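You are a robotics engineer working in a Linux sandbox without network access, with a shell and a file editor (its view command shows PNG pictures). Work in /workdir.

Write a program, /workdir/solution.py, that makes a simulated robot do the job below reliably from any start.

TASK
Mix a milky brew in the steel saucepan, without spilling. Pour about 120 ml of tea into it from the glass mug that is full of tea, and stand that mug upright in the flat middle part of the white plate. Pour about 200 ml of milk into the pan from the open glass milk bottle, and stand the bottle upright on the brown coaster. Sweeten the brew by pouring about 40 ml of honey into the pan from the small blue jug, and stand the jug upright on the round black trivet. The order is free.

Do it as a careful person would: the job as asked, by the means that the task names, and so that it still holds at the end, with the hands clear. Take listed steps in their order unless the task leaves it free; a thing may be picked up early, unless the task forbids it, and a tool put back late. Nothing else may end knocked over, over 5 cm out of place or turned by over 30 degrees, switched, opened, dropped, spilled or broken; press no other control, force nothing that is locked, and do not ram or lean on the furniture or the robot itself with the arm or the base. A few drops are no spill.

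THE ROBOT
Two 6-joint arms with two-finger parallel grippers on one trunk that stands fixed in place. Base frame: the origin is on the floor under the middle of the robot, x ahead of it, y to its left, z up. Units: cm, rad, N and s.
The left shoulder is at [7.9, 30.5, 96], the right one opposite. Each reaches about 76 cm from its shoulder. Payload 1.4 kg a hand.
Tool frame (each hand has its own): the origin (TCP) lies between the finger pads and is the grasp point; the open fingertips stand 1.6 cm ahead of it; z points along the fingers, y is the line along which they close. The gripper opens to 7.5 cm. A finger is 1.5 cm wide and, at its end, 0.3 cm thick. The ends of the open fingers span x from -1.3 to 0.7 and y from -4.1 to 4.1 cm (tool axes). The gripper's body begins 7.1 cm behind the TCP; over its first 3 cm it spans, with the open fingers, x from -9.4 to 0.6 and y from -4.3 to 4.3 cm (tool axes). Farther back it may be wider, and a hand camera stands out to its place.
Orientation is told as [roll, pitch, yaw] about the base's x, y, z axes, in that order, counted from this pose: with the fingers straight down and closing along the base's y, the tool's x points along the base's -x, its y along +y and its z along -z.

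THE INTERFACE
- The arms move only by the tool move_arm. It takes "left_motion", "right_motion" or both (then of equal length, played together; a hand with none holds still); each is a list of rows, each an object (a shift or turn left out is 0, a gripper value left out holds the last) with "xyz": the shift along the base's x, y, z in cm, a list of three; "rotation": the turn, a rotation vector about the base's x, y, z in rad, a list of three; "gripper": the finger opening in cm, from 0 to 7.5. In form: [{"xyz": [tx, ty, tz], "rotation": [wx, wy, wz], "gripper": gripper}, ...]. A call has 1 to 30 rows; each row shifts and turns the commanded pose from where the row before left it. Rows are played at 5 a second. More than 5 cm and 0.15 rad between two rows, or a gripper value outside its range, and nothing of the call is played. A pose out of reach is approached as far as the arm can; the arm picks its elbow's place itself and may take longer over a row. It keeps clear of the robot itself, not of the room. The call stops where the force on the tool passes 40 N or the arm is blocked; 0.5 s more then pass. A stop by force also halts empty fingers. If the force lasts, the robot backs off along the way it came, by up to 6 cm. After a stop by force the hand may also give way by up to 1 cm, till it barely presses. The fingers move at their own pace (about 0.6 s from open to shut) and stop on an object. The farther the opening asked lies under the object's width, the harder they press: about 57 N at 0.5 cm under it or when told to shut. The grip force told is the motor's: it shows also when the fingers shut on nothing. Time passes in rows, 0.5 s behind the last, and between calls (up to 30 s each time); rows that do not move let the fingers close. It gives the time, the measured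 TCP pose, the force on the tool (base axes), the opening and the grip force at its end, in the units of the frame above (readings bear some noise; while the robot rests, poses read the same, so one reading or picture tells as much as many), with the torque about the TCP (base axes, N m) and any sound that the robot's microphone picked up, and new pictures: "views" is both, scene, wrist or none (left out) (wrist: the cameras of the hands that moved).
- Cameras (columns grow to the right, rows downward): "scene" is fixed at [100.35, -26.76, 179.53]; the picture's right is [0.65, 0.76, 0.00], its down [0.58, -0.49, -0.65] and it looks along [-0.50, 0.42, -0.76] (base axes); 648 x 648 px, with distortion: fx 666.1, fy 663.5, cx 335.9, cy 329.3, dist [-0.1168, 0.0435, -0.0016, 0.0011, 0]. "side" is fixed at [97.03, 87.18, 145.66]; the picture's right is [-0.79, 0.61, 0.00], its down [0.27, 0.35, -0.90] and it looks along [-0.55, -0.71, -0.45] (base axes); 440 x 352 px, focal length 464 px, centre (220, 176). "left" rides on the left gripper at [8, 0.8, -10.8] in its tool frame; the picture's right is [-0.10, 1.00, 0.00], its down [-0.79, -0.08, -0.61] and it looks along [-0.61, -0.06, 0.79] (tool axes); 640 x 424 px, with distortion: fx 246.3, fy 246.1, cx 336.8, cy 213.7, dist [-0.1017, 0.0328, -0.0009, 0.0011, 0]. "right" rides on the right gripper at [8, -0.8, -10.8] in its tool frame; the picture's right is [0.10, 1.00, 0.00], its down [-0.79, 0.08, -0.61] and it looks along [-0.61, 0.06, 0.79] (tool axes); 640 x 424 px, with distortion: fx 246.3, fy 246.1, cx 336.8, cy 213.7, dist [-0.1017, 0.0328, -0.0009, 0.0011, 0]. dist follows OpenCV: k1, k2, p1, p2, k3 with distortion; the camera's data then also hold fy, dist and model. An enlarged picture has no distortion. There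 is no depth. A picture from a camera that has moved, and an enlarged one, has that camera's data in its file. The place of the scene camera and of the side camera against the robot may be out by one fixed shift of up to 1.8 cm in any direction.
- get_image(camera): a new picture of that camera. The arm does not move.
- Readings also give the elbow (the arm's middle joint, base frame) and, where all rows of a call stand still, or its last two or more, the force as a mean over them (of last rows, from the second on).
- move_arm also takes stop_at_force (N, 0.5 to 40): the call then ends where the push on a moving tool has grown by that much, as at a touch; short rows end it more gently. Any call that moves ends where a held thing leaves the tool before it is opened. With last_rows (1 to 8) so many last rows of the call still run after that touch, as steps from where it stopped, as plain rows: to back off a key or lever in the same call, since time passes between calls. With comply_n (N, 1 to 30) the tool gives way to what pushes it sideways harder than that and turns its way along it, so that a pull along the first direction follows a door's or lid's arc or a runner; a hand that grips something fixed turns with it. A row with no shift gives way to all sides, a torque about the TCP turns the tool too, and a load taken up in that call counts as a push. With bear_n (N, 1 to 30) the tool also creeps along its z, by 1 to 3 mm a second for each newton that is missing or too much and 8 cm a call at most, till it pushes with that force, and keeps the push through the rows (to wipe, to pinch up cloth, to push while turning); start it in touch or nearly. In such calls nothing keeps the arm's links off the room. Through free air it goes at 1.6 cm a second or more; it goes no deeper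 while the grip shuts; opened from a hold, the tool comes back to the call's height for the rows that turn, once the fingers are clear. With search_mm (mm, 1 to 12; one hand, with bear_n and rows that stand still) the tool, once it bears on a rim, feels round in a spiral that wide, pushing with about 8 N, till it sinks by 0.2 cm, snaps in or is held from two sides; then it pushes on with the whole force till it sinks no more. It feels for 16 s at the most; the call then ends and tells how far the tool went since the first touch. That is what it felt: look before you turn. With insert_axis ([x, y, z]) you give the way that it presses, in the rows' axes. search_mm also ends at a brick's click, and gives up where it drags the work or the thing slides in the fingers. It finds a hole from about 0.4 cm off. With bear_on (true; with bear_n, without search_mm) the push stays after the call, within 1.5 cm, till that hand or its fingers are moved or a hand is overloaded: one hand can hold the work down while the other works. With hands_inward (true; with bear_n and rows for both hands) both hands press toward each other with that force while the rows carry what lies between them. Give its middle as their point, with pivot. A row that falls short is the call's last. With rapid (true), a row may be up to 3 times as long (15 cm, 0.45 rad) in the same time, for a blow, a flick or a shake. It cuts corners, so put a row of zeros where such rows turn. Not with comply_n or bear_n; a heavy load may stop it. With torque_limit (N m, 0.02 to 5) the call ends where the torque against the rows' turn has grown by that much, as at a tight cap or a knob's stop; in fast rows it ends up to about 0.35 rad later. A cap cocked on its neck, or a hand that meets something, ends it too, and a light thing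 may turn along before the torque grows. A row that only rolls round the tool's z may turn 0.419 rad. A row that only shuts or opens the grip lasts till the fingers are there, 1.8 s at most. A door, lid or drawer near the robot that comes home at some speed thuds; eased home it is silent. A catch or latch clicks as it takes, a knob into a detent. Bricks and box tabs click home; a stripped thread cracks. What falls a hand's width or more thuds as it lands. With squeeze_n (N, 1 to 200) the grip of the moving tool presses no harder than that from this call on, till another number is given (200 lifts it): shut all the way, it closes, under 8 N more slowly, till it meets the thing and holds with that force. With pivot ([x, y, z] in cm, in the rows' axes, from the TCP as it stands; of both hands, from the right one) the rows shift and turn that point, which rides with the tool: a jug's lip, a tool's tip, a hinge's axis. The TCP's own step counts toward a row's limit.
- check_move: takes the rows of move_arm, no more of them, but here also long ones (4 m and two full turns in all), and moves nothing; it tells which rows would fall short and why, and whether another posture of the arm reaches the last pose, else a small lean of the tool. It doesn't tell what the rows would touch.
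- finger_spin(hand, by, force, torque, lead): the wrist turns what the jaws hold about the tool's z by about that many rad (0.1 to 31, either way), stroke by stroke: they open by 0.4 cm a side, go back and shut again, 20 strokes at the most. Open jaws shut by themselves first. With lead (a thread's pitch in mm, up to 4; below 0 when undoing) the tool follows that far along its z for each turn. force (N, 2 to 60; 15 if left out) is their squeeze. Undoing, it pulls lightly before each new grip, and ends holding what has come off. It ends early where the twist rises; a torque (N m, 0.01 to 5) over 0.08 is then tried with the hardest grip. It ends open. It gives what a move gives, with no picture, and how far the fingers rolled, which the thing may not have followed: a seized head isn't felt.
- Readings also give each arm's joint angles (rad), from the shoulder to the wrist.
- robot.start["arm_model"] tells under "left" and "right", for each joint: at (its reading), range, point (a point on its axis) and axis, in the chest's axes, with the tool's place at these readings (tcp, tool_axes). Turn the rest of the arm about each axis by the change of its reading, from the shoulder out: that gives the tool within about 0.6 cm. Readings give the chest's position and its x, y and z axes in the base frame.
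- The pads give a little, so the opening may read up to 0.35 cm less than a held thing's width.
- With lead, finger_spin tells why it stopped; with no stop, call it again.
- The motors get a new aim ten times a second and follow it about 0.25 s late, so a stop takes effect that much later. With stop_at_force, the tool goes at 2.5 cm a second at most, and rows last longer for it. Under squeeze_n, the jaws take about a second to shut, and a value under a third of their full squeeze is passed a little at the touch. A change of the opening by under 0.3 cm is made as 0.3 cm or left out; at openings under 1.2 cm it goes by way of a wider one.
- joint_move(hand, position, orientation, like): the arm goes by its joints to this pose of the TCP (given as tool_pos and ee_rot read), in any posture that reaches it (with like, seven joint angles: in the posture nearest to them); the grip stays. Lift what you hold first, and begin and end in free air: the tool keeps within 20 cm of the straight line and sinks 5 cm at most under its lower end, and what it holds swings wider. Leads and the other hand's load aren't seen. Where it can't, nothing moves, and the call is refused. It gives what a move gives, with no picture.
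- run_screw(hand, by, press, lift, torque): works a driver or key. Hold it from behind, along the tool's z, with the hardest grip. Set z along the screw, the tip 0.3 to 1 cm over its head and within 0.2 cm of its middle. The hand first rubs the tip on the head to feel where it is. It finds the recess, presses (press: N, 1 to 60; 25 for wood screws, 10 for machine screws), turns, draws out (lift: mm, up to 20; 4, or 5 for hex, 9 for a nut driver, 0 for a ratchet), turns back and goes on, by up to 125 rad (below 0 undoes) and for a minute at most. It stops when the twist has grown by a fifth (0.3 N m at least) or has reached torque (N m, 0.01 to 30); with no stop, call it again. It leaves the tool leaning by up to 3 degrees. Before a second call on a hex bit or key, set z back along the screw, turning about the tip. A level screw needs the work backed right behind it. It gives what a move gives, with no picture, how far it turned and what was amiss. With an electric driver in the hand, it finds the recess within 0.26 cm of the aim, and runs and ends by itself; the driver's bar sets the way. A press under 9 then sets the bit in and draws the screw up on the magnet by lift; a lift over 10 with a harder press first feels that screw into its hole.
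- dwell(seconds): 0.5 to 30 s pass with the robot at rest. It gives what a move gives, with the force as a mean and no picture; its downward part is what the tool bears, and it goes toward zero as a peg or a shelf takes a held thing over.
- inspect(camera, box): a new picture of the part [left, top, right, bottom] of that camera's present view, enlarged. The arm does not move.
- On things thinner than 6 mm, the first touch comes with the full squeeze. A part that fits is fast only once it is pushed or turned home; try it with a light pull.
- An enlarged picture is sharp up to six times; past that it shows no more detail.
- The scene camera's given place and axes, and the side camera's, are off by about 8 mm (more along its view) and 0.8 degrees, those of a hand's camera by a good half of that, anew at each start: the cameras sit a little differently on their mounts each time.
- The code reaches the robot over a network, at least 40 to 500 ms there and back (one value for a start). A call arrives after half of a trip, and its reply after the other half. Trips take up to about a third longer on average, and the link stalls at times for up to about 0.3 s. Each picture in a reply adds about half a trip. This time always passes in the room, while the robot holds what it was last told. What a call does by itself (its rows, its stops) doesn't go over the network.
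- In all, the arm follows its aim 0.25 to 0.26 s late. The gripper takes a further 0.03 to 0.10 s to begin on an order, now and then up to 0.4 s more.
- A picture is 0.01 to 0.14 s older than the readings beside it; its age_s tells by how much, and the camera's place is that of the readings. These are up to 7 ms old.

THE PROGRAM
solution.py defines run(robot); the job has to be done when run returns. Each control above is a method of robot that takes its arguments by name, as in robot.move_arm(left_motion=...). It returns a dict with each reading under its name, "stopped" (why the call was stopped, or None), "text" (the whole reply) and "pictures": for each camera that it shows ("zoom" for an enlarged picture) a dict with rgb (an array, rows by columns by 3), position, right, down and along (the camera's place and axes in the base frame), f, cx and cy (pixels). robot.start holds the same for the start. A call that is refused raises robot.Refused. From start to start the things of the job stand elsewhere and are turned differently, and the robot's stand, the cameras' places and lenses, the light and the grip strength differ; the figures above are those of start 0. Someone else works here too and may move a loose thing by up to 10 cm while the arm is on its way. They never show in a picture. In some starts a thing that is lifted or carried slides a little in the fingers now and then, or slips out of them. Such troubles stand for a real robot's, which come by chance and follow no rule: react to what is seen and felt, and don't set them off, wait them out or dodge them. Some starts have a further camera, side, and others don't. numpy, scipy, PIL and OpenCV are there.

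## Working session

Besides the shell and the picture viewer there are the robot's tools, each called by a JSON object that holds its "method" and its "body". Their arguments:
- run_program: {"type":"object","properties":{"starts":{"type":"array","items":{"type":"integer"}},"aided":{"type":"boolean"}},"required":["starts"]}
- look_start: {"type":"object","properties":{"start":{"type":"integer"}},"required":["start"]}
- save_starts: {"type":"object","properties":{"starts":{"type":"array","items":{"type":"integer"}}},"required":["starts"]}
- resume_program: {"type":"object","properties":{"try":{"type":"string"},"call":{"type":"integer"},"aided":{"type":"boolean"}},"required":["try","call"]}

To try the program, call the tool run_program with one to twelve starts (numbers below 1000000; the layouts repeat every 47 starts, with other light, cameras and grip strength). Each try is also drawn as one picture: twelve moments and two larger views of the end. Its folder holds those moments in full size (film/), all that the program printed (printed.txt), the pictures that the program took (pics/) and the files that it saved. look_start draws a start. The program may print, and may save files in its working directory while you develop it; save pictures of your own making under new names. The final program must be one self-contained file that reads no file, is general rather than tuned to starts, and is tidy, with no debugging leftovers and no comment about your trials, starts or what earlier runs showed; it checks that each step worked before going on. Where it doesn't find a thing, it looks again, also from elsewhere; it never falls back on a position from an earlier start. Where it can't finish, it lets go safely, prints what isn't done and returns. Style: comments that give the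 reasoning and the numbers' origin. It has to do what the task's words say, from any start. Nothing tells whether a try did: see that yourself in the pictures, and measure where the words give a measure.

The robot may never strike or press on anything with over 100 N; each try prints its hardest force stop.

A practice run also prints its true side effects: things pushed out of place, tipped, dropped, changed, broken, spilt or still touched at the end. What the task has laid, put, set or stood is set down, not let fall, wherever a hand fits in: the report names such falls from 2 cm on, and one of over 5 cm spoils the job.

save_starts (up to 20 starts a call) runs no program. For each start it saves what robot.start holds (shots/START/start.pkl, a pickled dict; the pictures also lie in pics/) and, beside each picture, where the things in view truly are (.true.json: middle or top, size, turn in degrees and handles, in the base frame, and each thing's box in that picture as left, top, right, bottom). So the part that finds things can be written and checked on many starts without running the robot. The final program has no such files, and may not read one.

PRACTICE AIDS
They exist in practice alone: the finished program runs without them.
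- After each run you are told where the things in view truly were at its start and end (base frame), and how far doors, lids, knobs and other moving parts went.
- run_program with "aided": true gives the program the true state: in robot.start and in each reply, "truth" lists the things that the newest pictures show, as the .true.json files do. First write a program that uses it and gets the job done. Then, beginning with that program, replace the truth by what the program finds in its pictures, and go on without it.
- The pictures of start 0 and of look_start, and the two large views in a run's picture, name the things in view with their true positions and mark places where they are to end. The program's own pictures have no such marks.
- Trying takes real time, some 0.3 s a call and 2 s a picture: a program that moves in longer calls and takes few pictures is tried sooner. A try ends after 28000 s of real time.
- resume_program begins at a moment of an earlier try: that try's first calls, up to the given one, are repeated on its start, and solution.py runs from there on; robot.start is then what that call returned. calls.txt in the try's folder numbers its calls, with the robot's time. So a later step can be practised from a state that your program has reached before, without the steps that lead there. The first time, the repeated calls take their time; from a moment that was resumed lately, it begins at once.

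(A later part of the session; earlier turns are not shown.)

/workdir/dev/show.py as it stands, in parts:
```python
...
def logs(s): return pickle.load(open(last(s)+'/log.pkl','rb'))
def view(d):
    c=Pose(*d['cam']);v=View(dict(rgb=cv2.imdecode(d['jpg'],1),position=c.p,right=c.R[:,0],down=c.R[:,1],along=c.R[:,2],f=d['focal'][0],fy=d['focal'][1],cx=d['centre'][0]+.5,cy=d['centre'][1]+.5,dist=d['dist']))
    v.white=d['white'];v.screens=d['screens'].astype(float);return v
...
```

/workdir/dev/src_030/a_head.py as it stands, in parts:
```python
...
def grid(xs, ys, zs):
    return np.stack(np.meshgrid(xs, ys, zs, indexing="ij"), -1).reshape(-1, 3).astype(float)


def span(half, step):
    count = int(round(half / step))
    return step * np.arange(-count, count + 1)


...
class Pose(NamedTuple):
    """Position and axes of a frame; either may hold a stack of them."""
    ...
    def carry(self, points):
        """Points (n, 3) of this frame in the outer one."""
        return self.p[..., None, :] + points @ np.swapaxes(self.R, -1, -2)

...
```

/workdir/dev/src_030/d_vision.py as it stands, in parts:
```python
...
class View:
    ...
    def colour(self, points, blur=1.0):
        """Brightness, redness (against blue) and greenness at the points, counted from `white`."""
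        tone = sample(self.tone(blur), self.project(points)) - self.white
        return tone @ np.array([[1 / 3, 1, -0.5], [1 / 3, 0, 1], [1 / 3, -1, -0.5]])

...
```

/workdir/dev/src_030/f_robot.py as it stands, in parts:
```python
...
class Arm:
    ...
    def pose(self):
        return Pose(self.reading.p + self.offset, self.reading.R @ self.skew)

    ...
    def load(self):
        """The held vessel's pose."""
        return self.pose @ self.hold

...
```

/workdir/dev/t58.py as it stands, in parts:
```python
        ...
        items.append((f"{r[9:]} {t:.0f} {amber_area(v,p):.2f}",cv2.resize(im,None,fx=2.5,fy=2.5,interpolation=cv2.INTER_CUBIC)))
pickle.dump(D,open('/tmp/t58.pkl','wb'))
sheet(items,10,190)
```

View /workdir/viz/m.png

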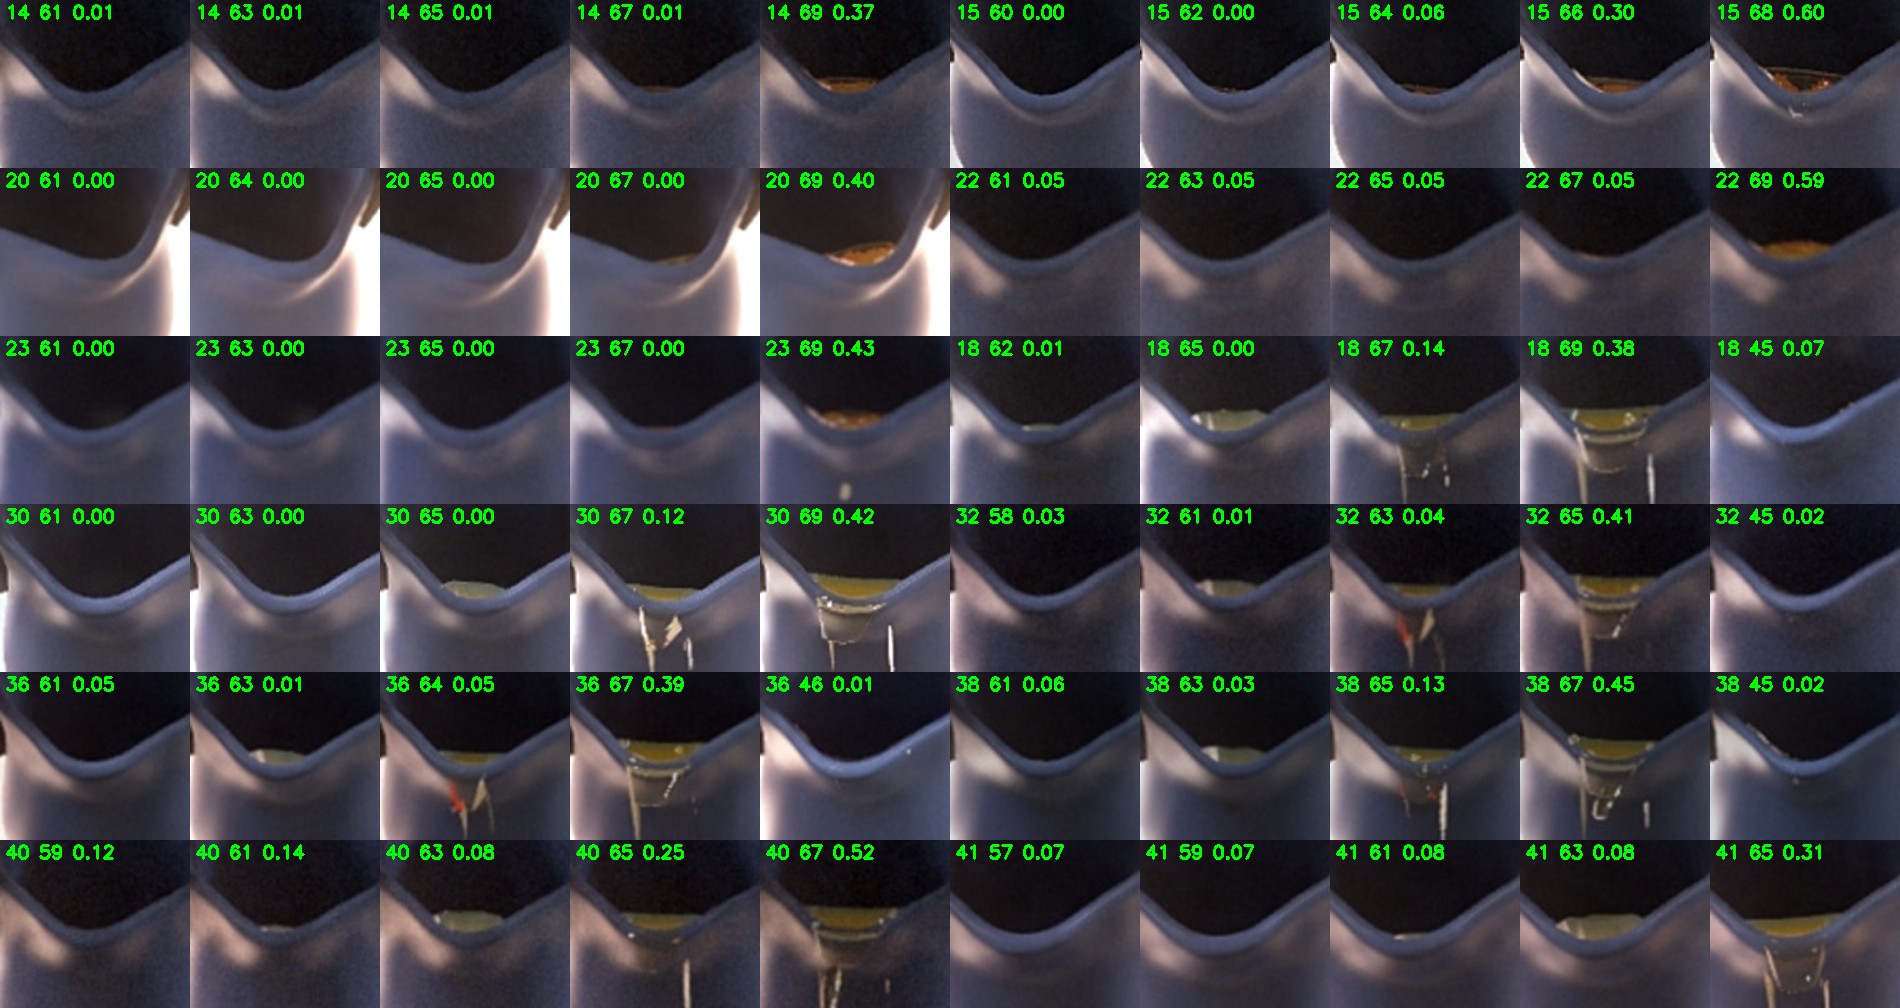

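```bash
cd /workdir/runs; for d in 029_start14 029_start20 030_start40 030_start30; do echo $d; grep -v "^   #" $d/out.txt | grep -E "^(errand|pour|shut|top)" | tr '\n' ';' | cut -c1-700; echo; done; diff <(sed -n '/def pour_honey/,/def put/p' 029_start14/solution.py) <(sed -n '/def pour_honey/,/def put/p' 030_start40/solution.py); grep -B3 -A12 -m1 "^amber" 029_start14/out.txt | cut -c1-200;  grep -B3 -A12 -m1 "^amber" 030_start30/out.txt | cut -c1-200
```

```text
029_start14
errand bottle 1.39 left 7.0 True None;shut bottle 6.99;pour bottle 1.4;top bottle 86.8 read 86.3;top bottle 90.9 read 90.7;errand jug 0.12 left 8.9 True [43.94 21.41 90.  ];shut jug 5.97;pour jug 2.03;top jug 85.6 read 85.5;

029_start20
errand bottle 1.51 left 7.0 True None;shut bottle 7.0;pour bottle 1.43;top bottle 90.3 read 90.2;errand jug 0.76 right 8.4 False [42.87  7.24 90.  ];shut jug 6.12;errand jug 1.62 left 8.9 True [42.87  7.24 90.  ];shut jug 5.98;pour jug 2.11;pour jug 2.11;pour jug 2.11;errand jug 1.16 left 8.4 False [42.87  7.24 90.  ];shut jug 6.1;errand jug 1.65 left 8.9 True [42.87  7.24 90.  ];shut jug 5.98;pour jug 2.12;top jug 85.5 read 85.7;

030_start40
errand jug 0.95 right 8.4 False [42.37 16.83 90.  ];shut jug 6.1;errand jug 1.45 left 8.9 True [42.37 16.83 90.  ];shut jug 6.02;pour jug 2.04;top jug 82.5 read 83.2;errand jug 1.45 left 8.9 False [42.37 16.83 90.  ];shut jug 5.97;errand jug 1.45 left 8.9 False [42.37 16.83 90.  ];shut jug 6.02;errand jug 1.45 left 8.9 False [42.37 16.83 90.  ];shut jug 5.97;errand jug 1.45 left 8.9 False [42.37 16.83 90.  ];shut jug 5.97;errand jug 1.38 left 8.9 False [42.37 16.83 90.  ];shut jug 5.97;errand jug 1.88 right 8.4 False None;shut jug 6.13;errand mug 1.65 left 6.0 True None;shut mug 7.02;pour mug 2.02;top mug 61.4 read 61.1;top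 mug 71.0 read 70.9;errand bottle 1.73 left 7.0 True None;shut bottle

030_start30
errand jug 0.03 right 8.4 False [41.88 22.21 90.  ];shut jug 6.1;errand jug 0.53 left 8.9 True [41.88 22.21 90.  ];shut jug 5.98;pour jug 2.04;top jug 85.2 read 86.2;errand jug 1.04 left 8.4 False None;shut jug 6.09;errand mug 2.06 left 6.0 True None;shut mug 7.06;pour mug 2.02;top mug 61.3 read 61.0;top mug 72.5 read 71.9;top mug 74.2 read 74.1;errand bottle 1.72 left 7.0 True None;shut bottle 7.02;pour bottle 1.42;pour bottle 1.41;pour bottle 1.41;errand bottle 1.72 left 7.0 True None;shut bottle 6.97;pour bottle 1.44;pour bottle 1.4;pour bottle 1.46;top bottle 82.3 read 82.1;top bottle 85.2 read 85.5;

2,3c2,3
<         """The jug hides its level, so it is tilted until honey shows in its spout. The first 3 degrees
<         beyond that bring the honey to the lip, and each further one pours 2.5 ml."""
---
>         """The jug hides its level, so it is tilted until honey shows in its spout. The first degree
>         beyond that brings the honey to the lip, and each further one pours 2.5 ml."""
   #143 t=212.3 left n=8 [ 46.64  20.24 107.59] F [ 3.  -0.7 -0.4] w 5.97 51.2 
   #144 t=213.5 left n=3 [ 46.56  20.28 107.31] F [ 3.7 -1.9 -1.5] w 5.97 51.0 
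hold jug [-0.19 -0.16  0.29] [0.52 1.62 0.65] [0.59 0.51] 5.97
amber 57 57.4 0.01
   #146 t=214.8 left n=3 [ 46.29  20.28 106.97] F [ 4.  -0.7 -1.5] w 5.97 51.3 
hold jug [-0.19 -0.16  0.29] [0.52 1.62 0.65] [0.59 0.59] 5.97
amber 59 58.6 0.0
   #148 t=216.2 left n=3 [ 46.29  20.33 107.33] F [ 2.8 -1.1 -2. ] w 5.97 51.3 
hold jug [-0.19 -0.16  0.29] [0.52 1.62 0.65] [0.61 0.59] 5.97
amber 61 60.9 0.01
   #150 t=217.6 left n=3 [ 46.2   20.37 107.77] F [ 2.9 -1.4 -1.7] w 5.97 50.9 
hold jug [-0.19 -0.16  0.29] [0.52 1.62 0.65] [0.6 0.6] 5.97
amber 63 62.8 0.01
   #152 t=218.9 left n=3 [ 46.1   20.39 108.26] F [ 3.1 -0.3 -1.4] w 5.97 51.0 
hold jug [-0.19 -0.16  0.29] [0.52 1.62 0.65] [0.6  0.58] 5.97
amber 65 64.8 0.01
   #111 t=181.6 left n=4 [ 57.84  29.4  108.48] F [ 5.8 -1.3 -1.2] w 5.98 57.8 
   #112 t=182.9 left n=3 [ 57.62  29.41 108.3 ] F [ 5.3 -0.7 -1.9] w 5.98 58.4 
hold jug [-0.14  0.12  0.21] [-1.62 -0.61 -0.89] [0.75 0.75] 5.98
amber 57 57.0 0.01
   #114 t=184.5 left n=3 [ 57.61  29.56 108.24] F [ 5.5 -0.1 -2. ] w 5.98 57.5 
hold jug [-0.14  0.12  0.21] [-1.62 -0.61 -0.89] [0.78 0.77] 5.98
amber 59 58.9 0.01
   #116 t=186.4 left n=3 [ 57.54  29.58 108.58] F [ 4.4 -0.1 -1.8] w 5.98 57.6 
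hold jug [-0.14  0.12  0.21] [-1.62 -0.61 -0.89] [0.76 0.76] 5.98
amber 61 60.9 0.01
   #118 t=188.0 left n=3 [ 57.44  29.61 109.03] F [ 4.2 -1.  -2.3] w 5.98 57.8 
hold jug [-0.39  0.06  0.46] [-1.68 -1.17 -0.91] [0.75 0.67] 5.98
amber 63 63.4 0.0
   #120 t=189.7 left n=3 [ 57.15  29.64 109.48] F [ 5.   0.2 -1.7] w 5.98 57.8 
hold jug [-0.39  0.06  0.46] [-1.68 -1.17 -0.91] [0.74 0.73] 5.98
amber 65 65.2 0.0
```

```bash
cd /workdir/dev; export OMP_NUM_THREADS=1 OPENBLAS_NUM_THREADS=1; python3 - <<'EOF'
from show import *
N={}
for r in ['030_start33','030_start40','029_start14']:
    L,V=logs(r)
    for k,kw,rep in L:
        for t in rep.get('truth') or []: N.setdefault(t['name'],set()).update(t)
print(N)
EOF
cat mkcal.py; cat p13.py; head -50 th.py; ls ../runs | tr '\n' ' '
```

```text
{'glass mug': {'centre', 'size', 'yaw', 'name', 'tilt', 'foot_top_z'}, 'steel saucepan': {'centre', 'size', 'yaw', 'name', 'tilt', 'handles', 'foot_top_z'}, 'white plate': {'centre', 'size', 'yaw', 'name', 'tilt', 'foot_top_z', 'top'}, 'glass milk bottle': {'centre', 'size', 'yaw', 'name', 'tilt', 'foot_top_z'}, 'coaster': {'centre', 'size', 'yaw', 'name', 'tilt', 'foot_top_z', 'top'}, 'milk jug': {'centre', 'size', 'yaw', 'name', 'tilt', 'handles', 'foot_top_z'}, 'trivet': {'centre', 'size', 'yaw', 'name', 'tilt', 'foot_top_z', 'top'}, 'teaspoon': {'centre', 'size', 'yaw', 'name', 'tilt', 'handles', 'foot_top_z'}, 'tea cupboard drawer': {'centre', 'axis', 'handles', 'name', 'moves', 'shut_open', 'now'}, 'tea strainer': {'centre', 'size', 'yaw', 'name', 'tilt', 'handles', 'foot_top_z'}, 'ginger slice': {'centre', 'size', 'yaw', 'name', 'tilt', 'foot_top_z'}, 'top drawer unit drawer': {'centre', 'axis', 'handles', 'name', 'moves', 'shut_open', 'now'}, 'second drawer unit drawer': {'centre',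 'axis', 'handles', 'name', 'moves', 'shut_open', 'now'}, 'dried flower': {'centre', 'size', 'yaw', 'name', 'tilt', 'foot_top_z'}, 'honey dipper': {'centre', 'size', 'yaw', 'name', 'tilt', 'foot_top_z'}, 'gold jar lid': {'centre', 'size', 'yaw', 'name', 'tilt', 'foot_top_z'}, 'wooden spoon': {'centre', 'size', 'yaw', 'name', 'tilt', 'handles', 'foot_top_z'}, 'honey jar': {'centre', 'size', 'yaw', 'name', 'tilt', 'foot_top_z'}, 'black jar lid': {'centre', 'size', 'yaw', 'name', 'tilt', 'foot_top_z'}, 'turmeric jar': {'centre', 'size', 'yaw', 'name', 'tilt', 'foot_top_z'}, 'cooktop plus key': {'centre', 'axis', 'handles', 'name', 'moves', 'shut_open', 'now'}, 'cooktop minus key': {'centre', 'axis', 'handles', 'name', 'moves', 'shut_open', 'now'}, 'induction cooktop': {'centre', 'size', 'yaw', 'name', 'tilt', 'foot_top_z'}, 'cooktop power key': {'centre', 'axis', 'handles', 'name', 'moves', 'shut_open', 'now'}, 'pan cupboard drawer': {'centre', 'axis', 'handles', 'name', 'moves', 'shut_open', 'now'}}
import pickle,sys,numpy as np
plan=eval(sys.argv[1]);out=[]
for s,v in plan.items():
    st=pickle.load(open(f'/workdir/shots/{s}/start.pkl','rb'));out.append((np.r_[st['left_tool_pos'],st['pictures']['scene']['position']].round(2).tolist(),v))
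open('p13x.py','w').write(open('p13.py').read().replace('__CAL__',repr(out)))

CAL=__CAL__
def main(robot):
    key=np.r_[robot.start['left_tool_pos'],robot.start['pictures']['scene']['position']]
    plan=next(v for p,v in CAL if np.abs(np.array(p)-key).max()<0.15)
    global plan_pour
    real=plan_pour
    def off(g,T):
        SHAPES['pan2']=SHAPES['pan']
        try: return max((real(g,dict(T,pan2=T['pan'],pan=upright(T['pan'].p+d,0))) for d in ([-10,20,0],[-8,-34,0],[-16,0,0])),key=lambda P:P.worth)
        finally: del SHAPES['pan2']
    C=Cook(robot);u=C.unfinished
    for v in plan:
        if v[0]=='*': plan_pour=off;v=v[1:];C.unfinished=lambda:[v] if v not in C.poured else [];C.put=(lambda put:lambda arm:put(arm) if v not in C.poured else 1/0)(C.put)
        else: C.unfinished=lambda:[n for n in u() if n==v]
        try: C.work()
        except ZeroDivisionError: say('CAL',v);break
        C.begin=lambda:None
    say('t',round(max(a.time for a in C.arms.values())),'calls',len(LOG))
from show import *
exec(open('truthmap.py').read())
def raw(L,call,n):
    for t in L[call-1][2].get('truth') or []:
        if NAMES.get(t['name'])==n: return t
if __name__=='__main__':
  for r in sys.argv[1].split(','):
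    L,V=logs(r);n=sys.argv[2];print(r);h0=None;lw=None
    for i,d in enumerate(V):
        if d['name']==n and d['tag']=='hold':
            t=raw(L,d['call'],n);p=Pose(*d['pose']);tool=Pose(*d['tool'])
            if t is None: continue
            if h0 is None: h0=tool.inverse()@p
            q=tool@h0;c=q.carry(np.array([[{'mug':1.2,'jug':1.85}.get(n,0),0,SHAPES[n].height/2]]))[0]
            fwd=np.cross(tool.R[:,1],q.R[:,2]);B=np.c_[fwd,tool.R[:,1],q.R[:,2]]
            print(' ',i,'#',d['call'],'w',d['w'],'true-first (fwd,side,up)',(np.array(t['centre'])-c)@B,'est up',round((p.p-q.p)@q.R[:,2],2),'tilt',t['tilt'],round(np.arccos(min(1,p.R[2,2]))/DEG),'yaw',round(t['yaw']-azimuth_of(p.R[:,0])/DEG))
004_start0 004_start4 005_start0 005_start35 006_start35 007_start19 008_start25 008_start4 008_start5 008_start7 009_start0 009_start19 009_start29 009_start37 009_start4 009_start5 010_start0 010_start19 010_start29 010_start4 010_start5 011_start0 012_start0 012_start7 013_start7 014_start7 015_start7 016_start7 017_start7 018_start7 019_start0 019_start11 020_start0 020_start11 021_start13 021_start26 021_start34 022_start13 022_start19 022_start26 022_start3 022_start34 022_start6 022_start9 023_start1 023_start2 024_start2 024_start6 025_start0 025_start1 025_start10 025_start4 025_start6 025_start8 026_start0 026_start1 026_start10 026_start4 026_start53 026_start8 027_start0 027_start1 027_start10 027_start4 027_start53 027_start8 028_start0 028_start1 028_start12 028_start13 028_start14 028_start15 028_start16 028_start17 028_start19 028_start26 028_start3 028_start8 029_start1 029_start12 029_start14 029_start15 029_start16 029_start20 029_start21 029_start22 029_start23 029_start24 029_start27 029_start8 030_start18 030_start28 030_start30 030_start31 030_start32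 030_start33 030_start36 030_start38 030_start39 030_start40 030_start41 030_start42 
```

```bash
cd /workdir/dev; export OMP_NUM_THREADS=1 OPENBLAS_NUM_THREADS=1; cat > t59.py <<'EOF'
from show import *
D=pickle.load(open('/tmp/t58.pkl','rb'))
step=0.05
def m(view,pose,th,w,mode):
    xs=np.arange(-5.4,-1.2,step);ys=span(1.1,step)
    P=grid(xs,ys,[9.9]);c=view.colour(pose.carry(P),0.75).reshape(len(xs),len(ys),3)
    y=c[...,2]*w+c[...,1]/2
    here=y[16:-16];above=y[32:]
    if mode==0: ref=np.median(y[-16:])
    if mode==1: ref=np.maximum(above,np.min([y[16-k:-16-k] for k in range(4,17,2)],0))
    if mode==2: ref=np.maximum(np.median(y[-16:]),np.min([y[16-k:-16-k] for k in range(4,17,2)],0))
    return np.clip((here-ref-th)/0.1,0,1).sum()*step**2
drip={'18':67,'30':67,'32':63,'36':64,'38':65,'40':65,'41':65,'33':65,'42':65,'31':67,'28':65,'39':65}
for r,X in D.items():
    X=[(t,view(d),Pose(*d['pose'])) for t,d in X if t>50]
    print(r[9:],'drip',drip.get(r[9:]),[round(t) for t,_,_ in X])
    for a in [(0.08,1,0),(0.15,1,0),(0.08,1,2)]:
        print('    ',a,np.array([m(v,p,*a) for t,v,p in X]))
EOF
python3 t59.py
```

```text
14 drip None [57, 59, 61, 63, 65, 67, 69]
     (0.08, 1, 0) [0.69 0.28 0.35 0.41 0.36 0.72 1.25]
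     (0.15, 1, 0) [0.02 0.01 0.01 0.01 0.   0.08 0.58]
     (0.08, 1, 2) [0.54 0.23 0.31 0.36 0.3  0.57 0.99]
15 drip None [56, 58, 60, 62, 64, 66, 68]
     (0.08, 1, 0) [0.08 0.12 0.17 0.16 0.43 0.6  0.99]
     (0.15, 1, 0) [0.   0.   0.   0.   0.12 0.37 0.75]
     (0.08, 1, 2) [0.07 0.11 0.13 0.14 0.42 0.6  0.97]
20 drip None [57, 59, 61, 64, 65, 67, 69]
     (0.08, 1, 0) [0.44 0.71 0.78 0.43 0.46 0.9  1.55]
     (0.15, 1, 0) [0.01 0.02 0.03 0.   0.01 0.11 0.72]
     (0.08, 1, 2) [0.24 0.35 0.38 0.22 0.23 0.5  0.98]
22 drip None [57, 59, 61, 63, 65, 67, 69]
     (0.08, 1, 0) [0.58 0.49 0.81 0.86 0.84 0.72 1.68]
     (0.15, 1, 0) [0.02 0.02 0.03 0.04 0.03 0.04 0.81]
     (0.08, 1, 2) [0.39 0.35 0.48 0.55 0.51 0.51 1.14]
23 drip None [57, 59, 61, 63, 65, 67, 69]
     (0.08, 1, 0) [0.28 0.25 0.4  0.37 0.24 0.27 0.9 ]
     (0.15, 1, 0) [0.05 0.04 0.1  0.06 0.   0.02 0.61]
     (0.08, 1, 2) [0.28 0.25 0.38 0.29 0.11 0.16 0.87]
18 drip 67 [58, 61, 62, 65, 67, 69]
     (0.08, 1, 0) [0.   0.05 0.22 1.08 1.   1.92]
     (0.15, 1, 0) [0.   0.   0.   0.65 0.61 1.36]
     (0.08, 1, 2) [0.   0.04 0.15 0.96 0.81 1.19]
30 drip 67 [57, 59, 61, 63, 65, 67, 69]
     (0.08, 1, 0) [0.04 0.03 0.08 0.02 0.62 0.77 1.62]
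     (0.15, 1, 0) [0.   0.   0.   0.   0.38 0.46 1.11]
     (0.08, 1, 2) [0.04 0.03 0.07 0.02 0.6  0.69 1.19]
32 drip 63 [56, 58, 61, 63, 65]
     (0.08, 1, 0) [0.41 0.64 1.32 1.1  2.26]
     (0.15, 1, 0) [0.2  0.23 0.81 0.6  1.64]
     (0.08, 1, 2) [0.24 0.39 0.97 0.85 1.21]
36 drip 64 [57, 58, 61, 63, 64, 67]
     (0.08, 1, 0) [0.65 0.96 0.86 1.2  1.27 2.47]
     (0.15, 1, 0) [0.28 0.3  0.32 0.74 0.72 1.75]
     (0.08, 1, 2) [0.21 0.38 0.35 0.74 0.74 1.34]
38 drip 65 [57, 59, 61, 63, 65, 67]
     (0.08, 1, 0) [0.24 0.3  0.35 0.79 0.79 2.05]
     (0.15, 1, 0) [0.03 0.03 0.04 0.42 0.5  1.5 ]
     (0.08, 1, 2) [0.23 0.26 0.28 0.77 0.73 1.31]
40 drip 65 [57, 59, 61, 63, 65, 67]
     (0.08, 1, 0) [1.59 0.98 1.09 1.9  2.47 3.26]
     (0.15, 1, 0) [0.33 0.2  0.31 1.04 1.17 2.25]
     (0.08, 1, 2) [0.8  0.61 0.73 1.25 1.14 1.54]
41 drip 65 [57, 59, 61, 63, 65]
     (0.08, 1, 0) [0.9  0.84 0.82 1.78 1.85]
     (0.15, 1, 0) [0.12 0.07 0.05 0.85 0.8 ]
     (0.08, 1, 2) [0.44 0.5  0.5  1.24 1.17]
33 drip 65 [59, 61, 63, 65, 67]
     (0.08, 1, 0) [1.47 1.48 1.96 2.29 3.2 ]
     (0.15, 1, 0) [0.11 0.42 1.34 1.28 2.23]
     (0.08, 1, 2) [0.34 0.62 1.3  0.88 1.67]
42 drip 65 [57, 59, 61, 63, 65, 67]
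     (0.08, 1, 0) [1.03 1.33 1.83 2.96 2.52 3.8 ]
     (0.15, 1, 0) [0.2  0.27 0.6  1.76 1.25 2.81]
     (0.08, 1, 2) [0.11 0.12 0.39 1.24 1.11 1.78]
31 drip 67 [59, 61, 63, 65, 67, 69, 71, 72, 75]
     (0.08, 1, 0) [0.41 1.06 1.84 2.42 2.51 2.97 3.78 3.83 4.13]
     (0.15, 1, 0) [0.01 0.01 0.49 1.21 1.44 2.14 2.93 3.34 3.81]
     (0.08, 1, 2) [0.02 0.01 0.46 0.86 0.88 1.42 1.63 1.72 1.98]
28 drip 65 [57, 59, 61, 63, 65, 67, 69]
     (0.08, 1, 0) [0.   0.   0.   0.07 0.26 0.86 2.11]
     (0.15, 1, 0) [0.   0.   0.   0.   0.16 0.67 1.65]
     (0.08, 1, 2) [0.   0.   0.   0.07 0.26 0.79 1.43]
39 drip 65 [57, 59, 61, 63, 65]
     (0.08, 1, 0) [1.03 1.   1.47 2.06 3.2 ]
     (0.15, 1, 0) [0.49 0.56 0.6  1.29 2.06]
     (0.08, 1, 2) [0.28 0.3  0.34 0.98 1.22]
```

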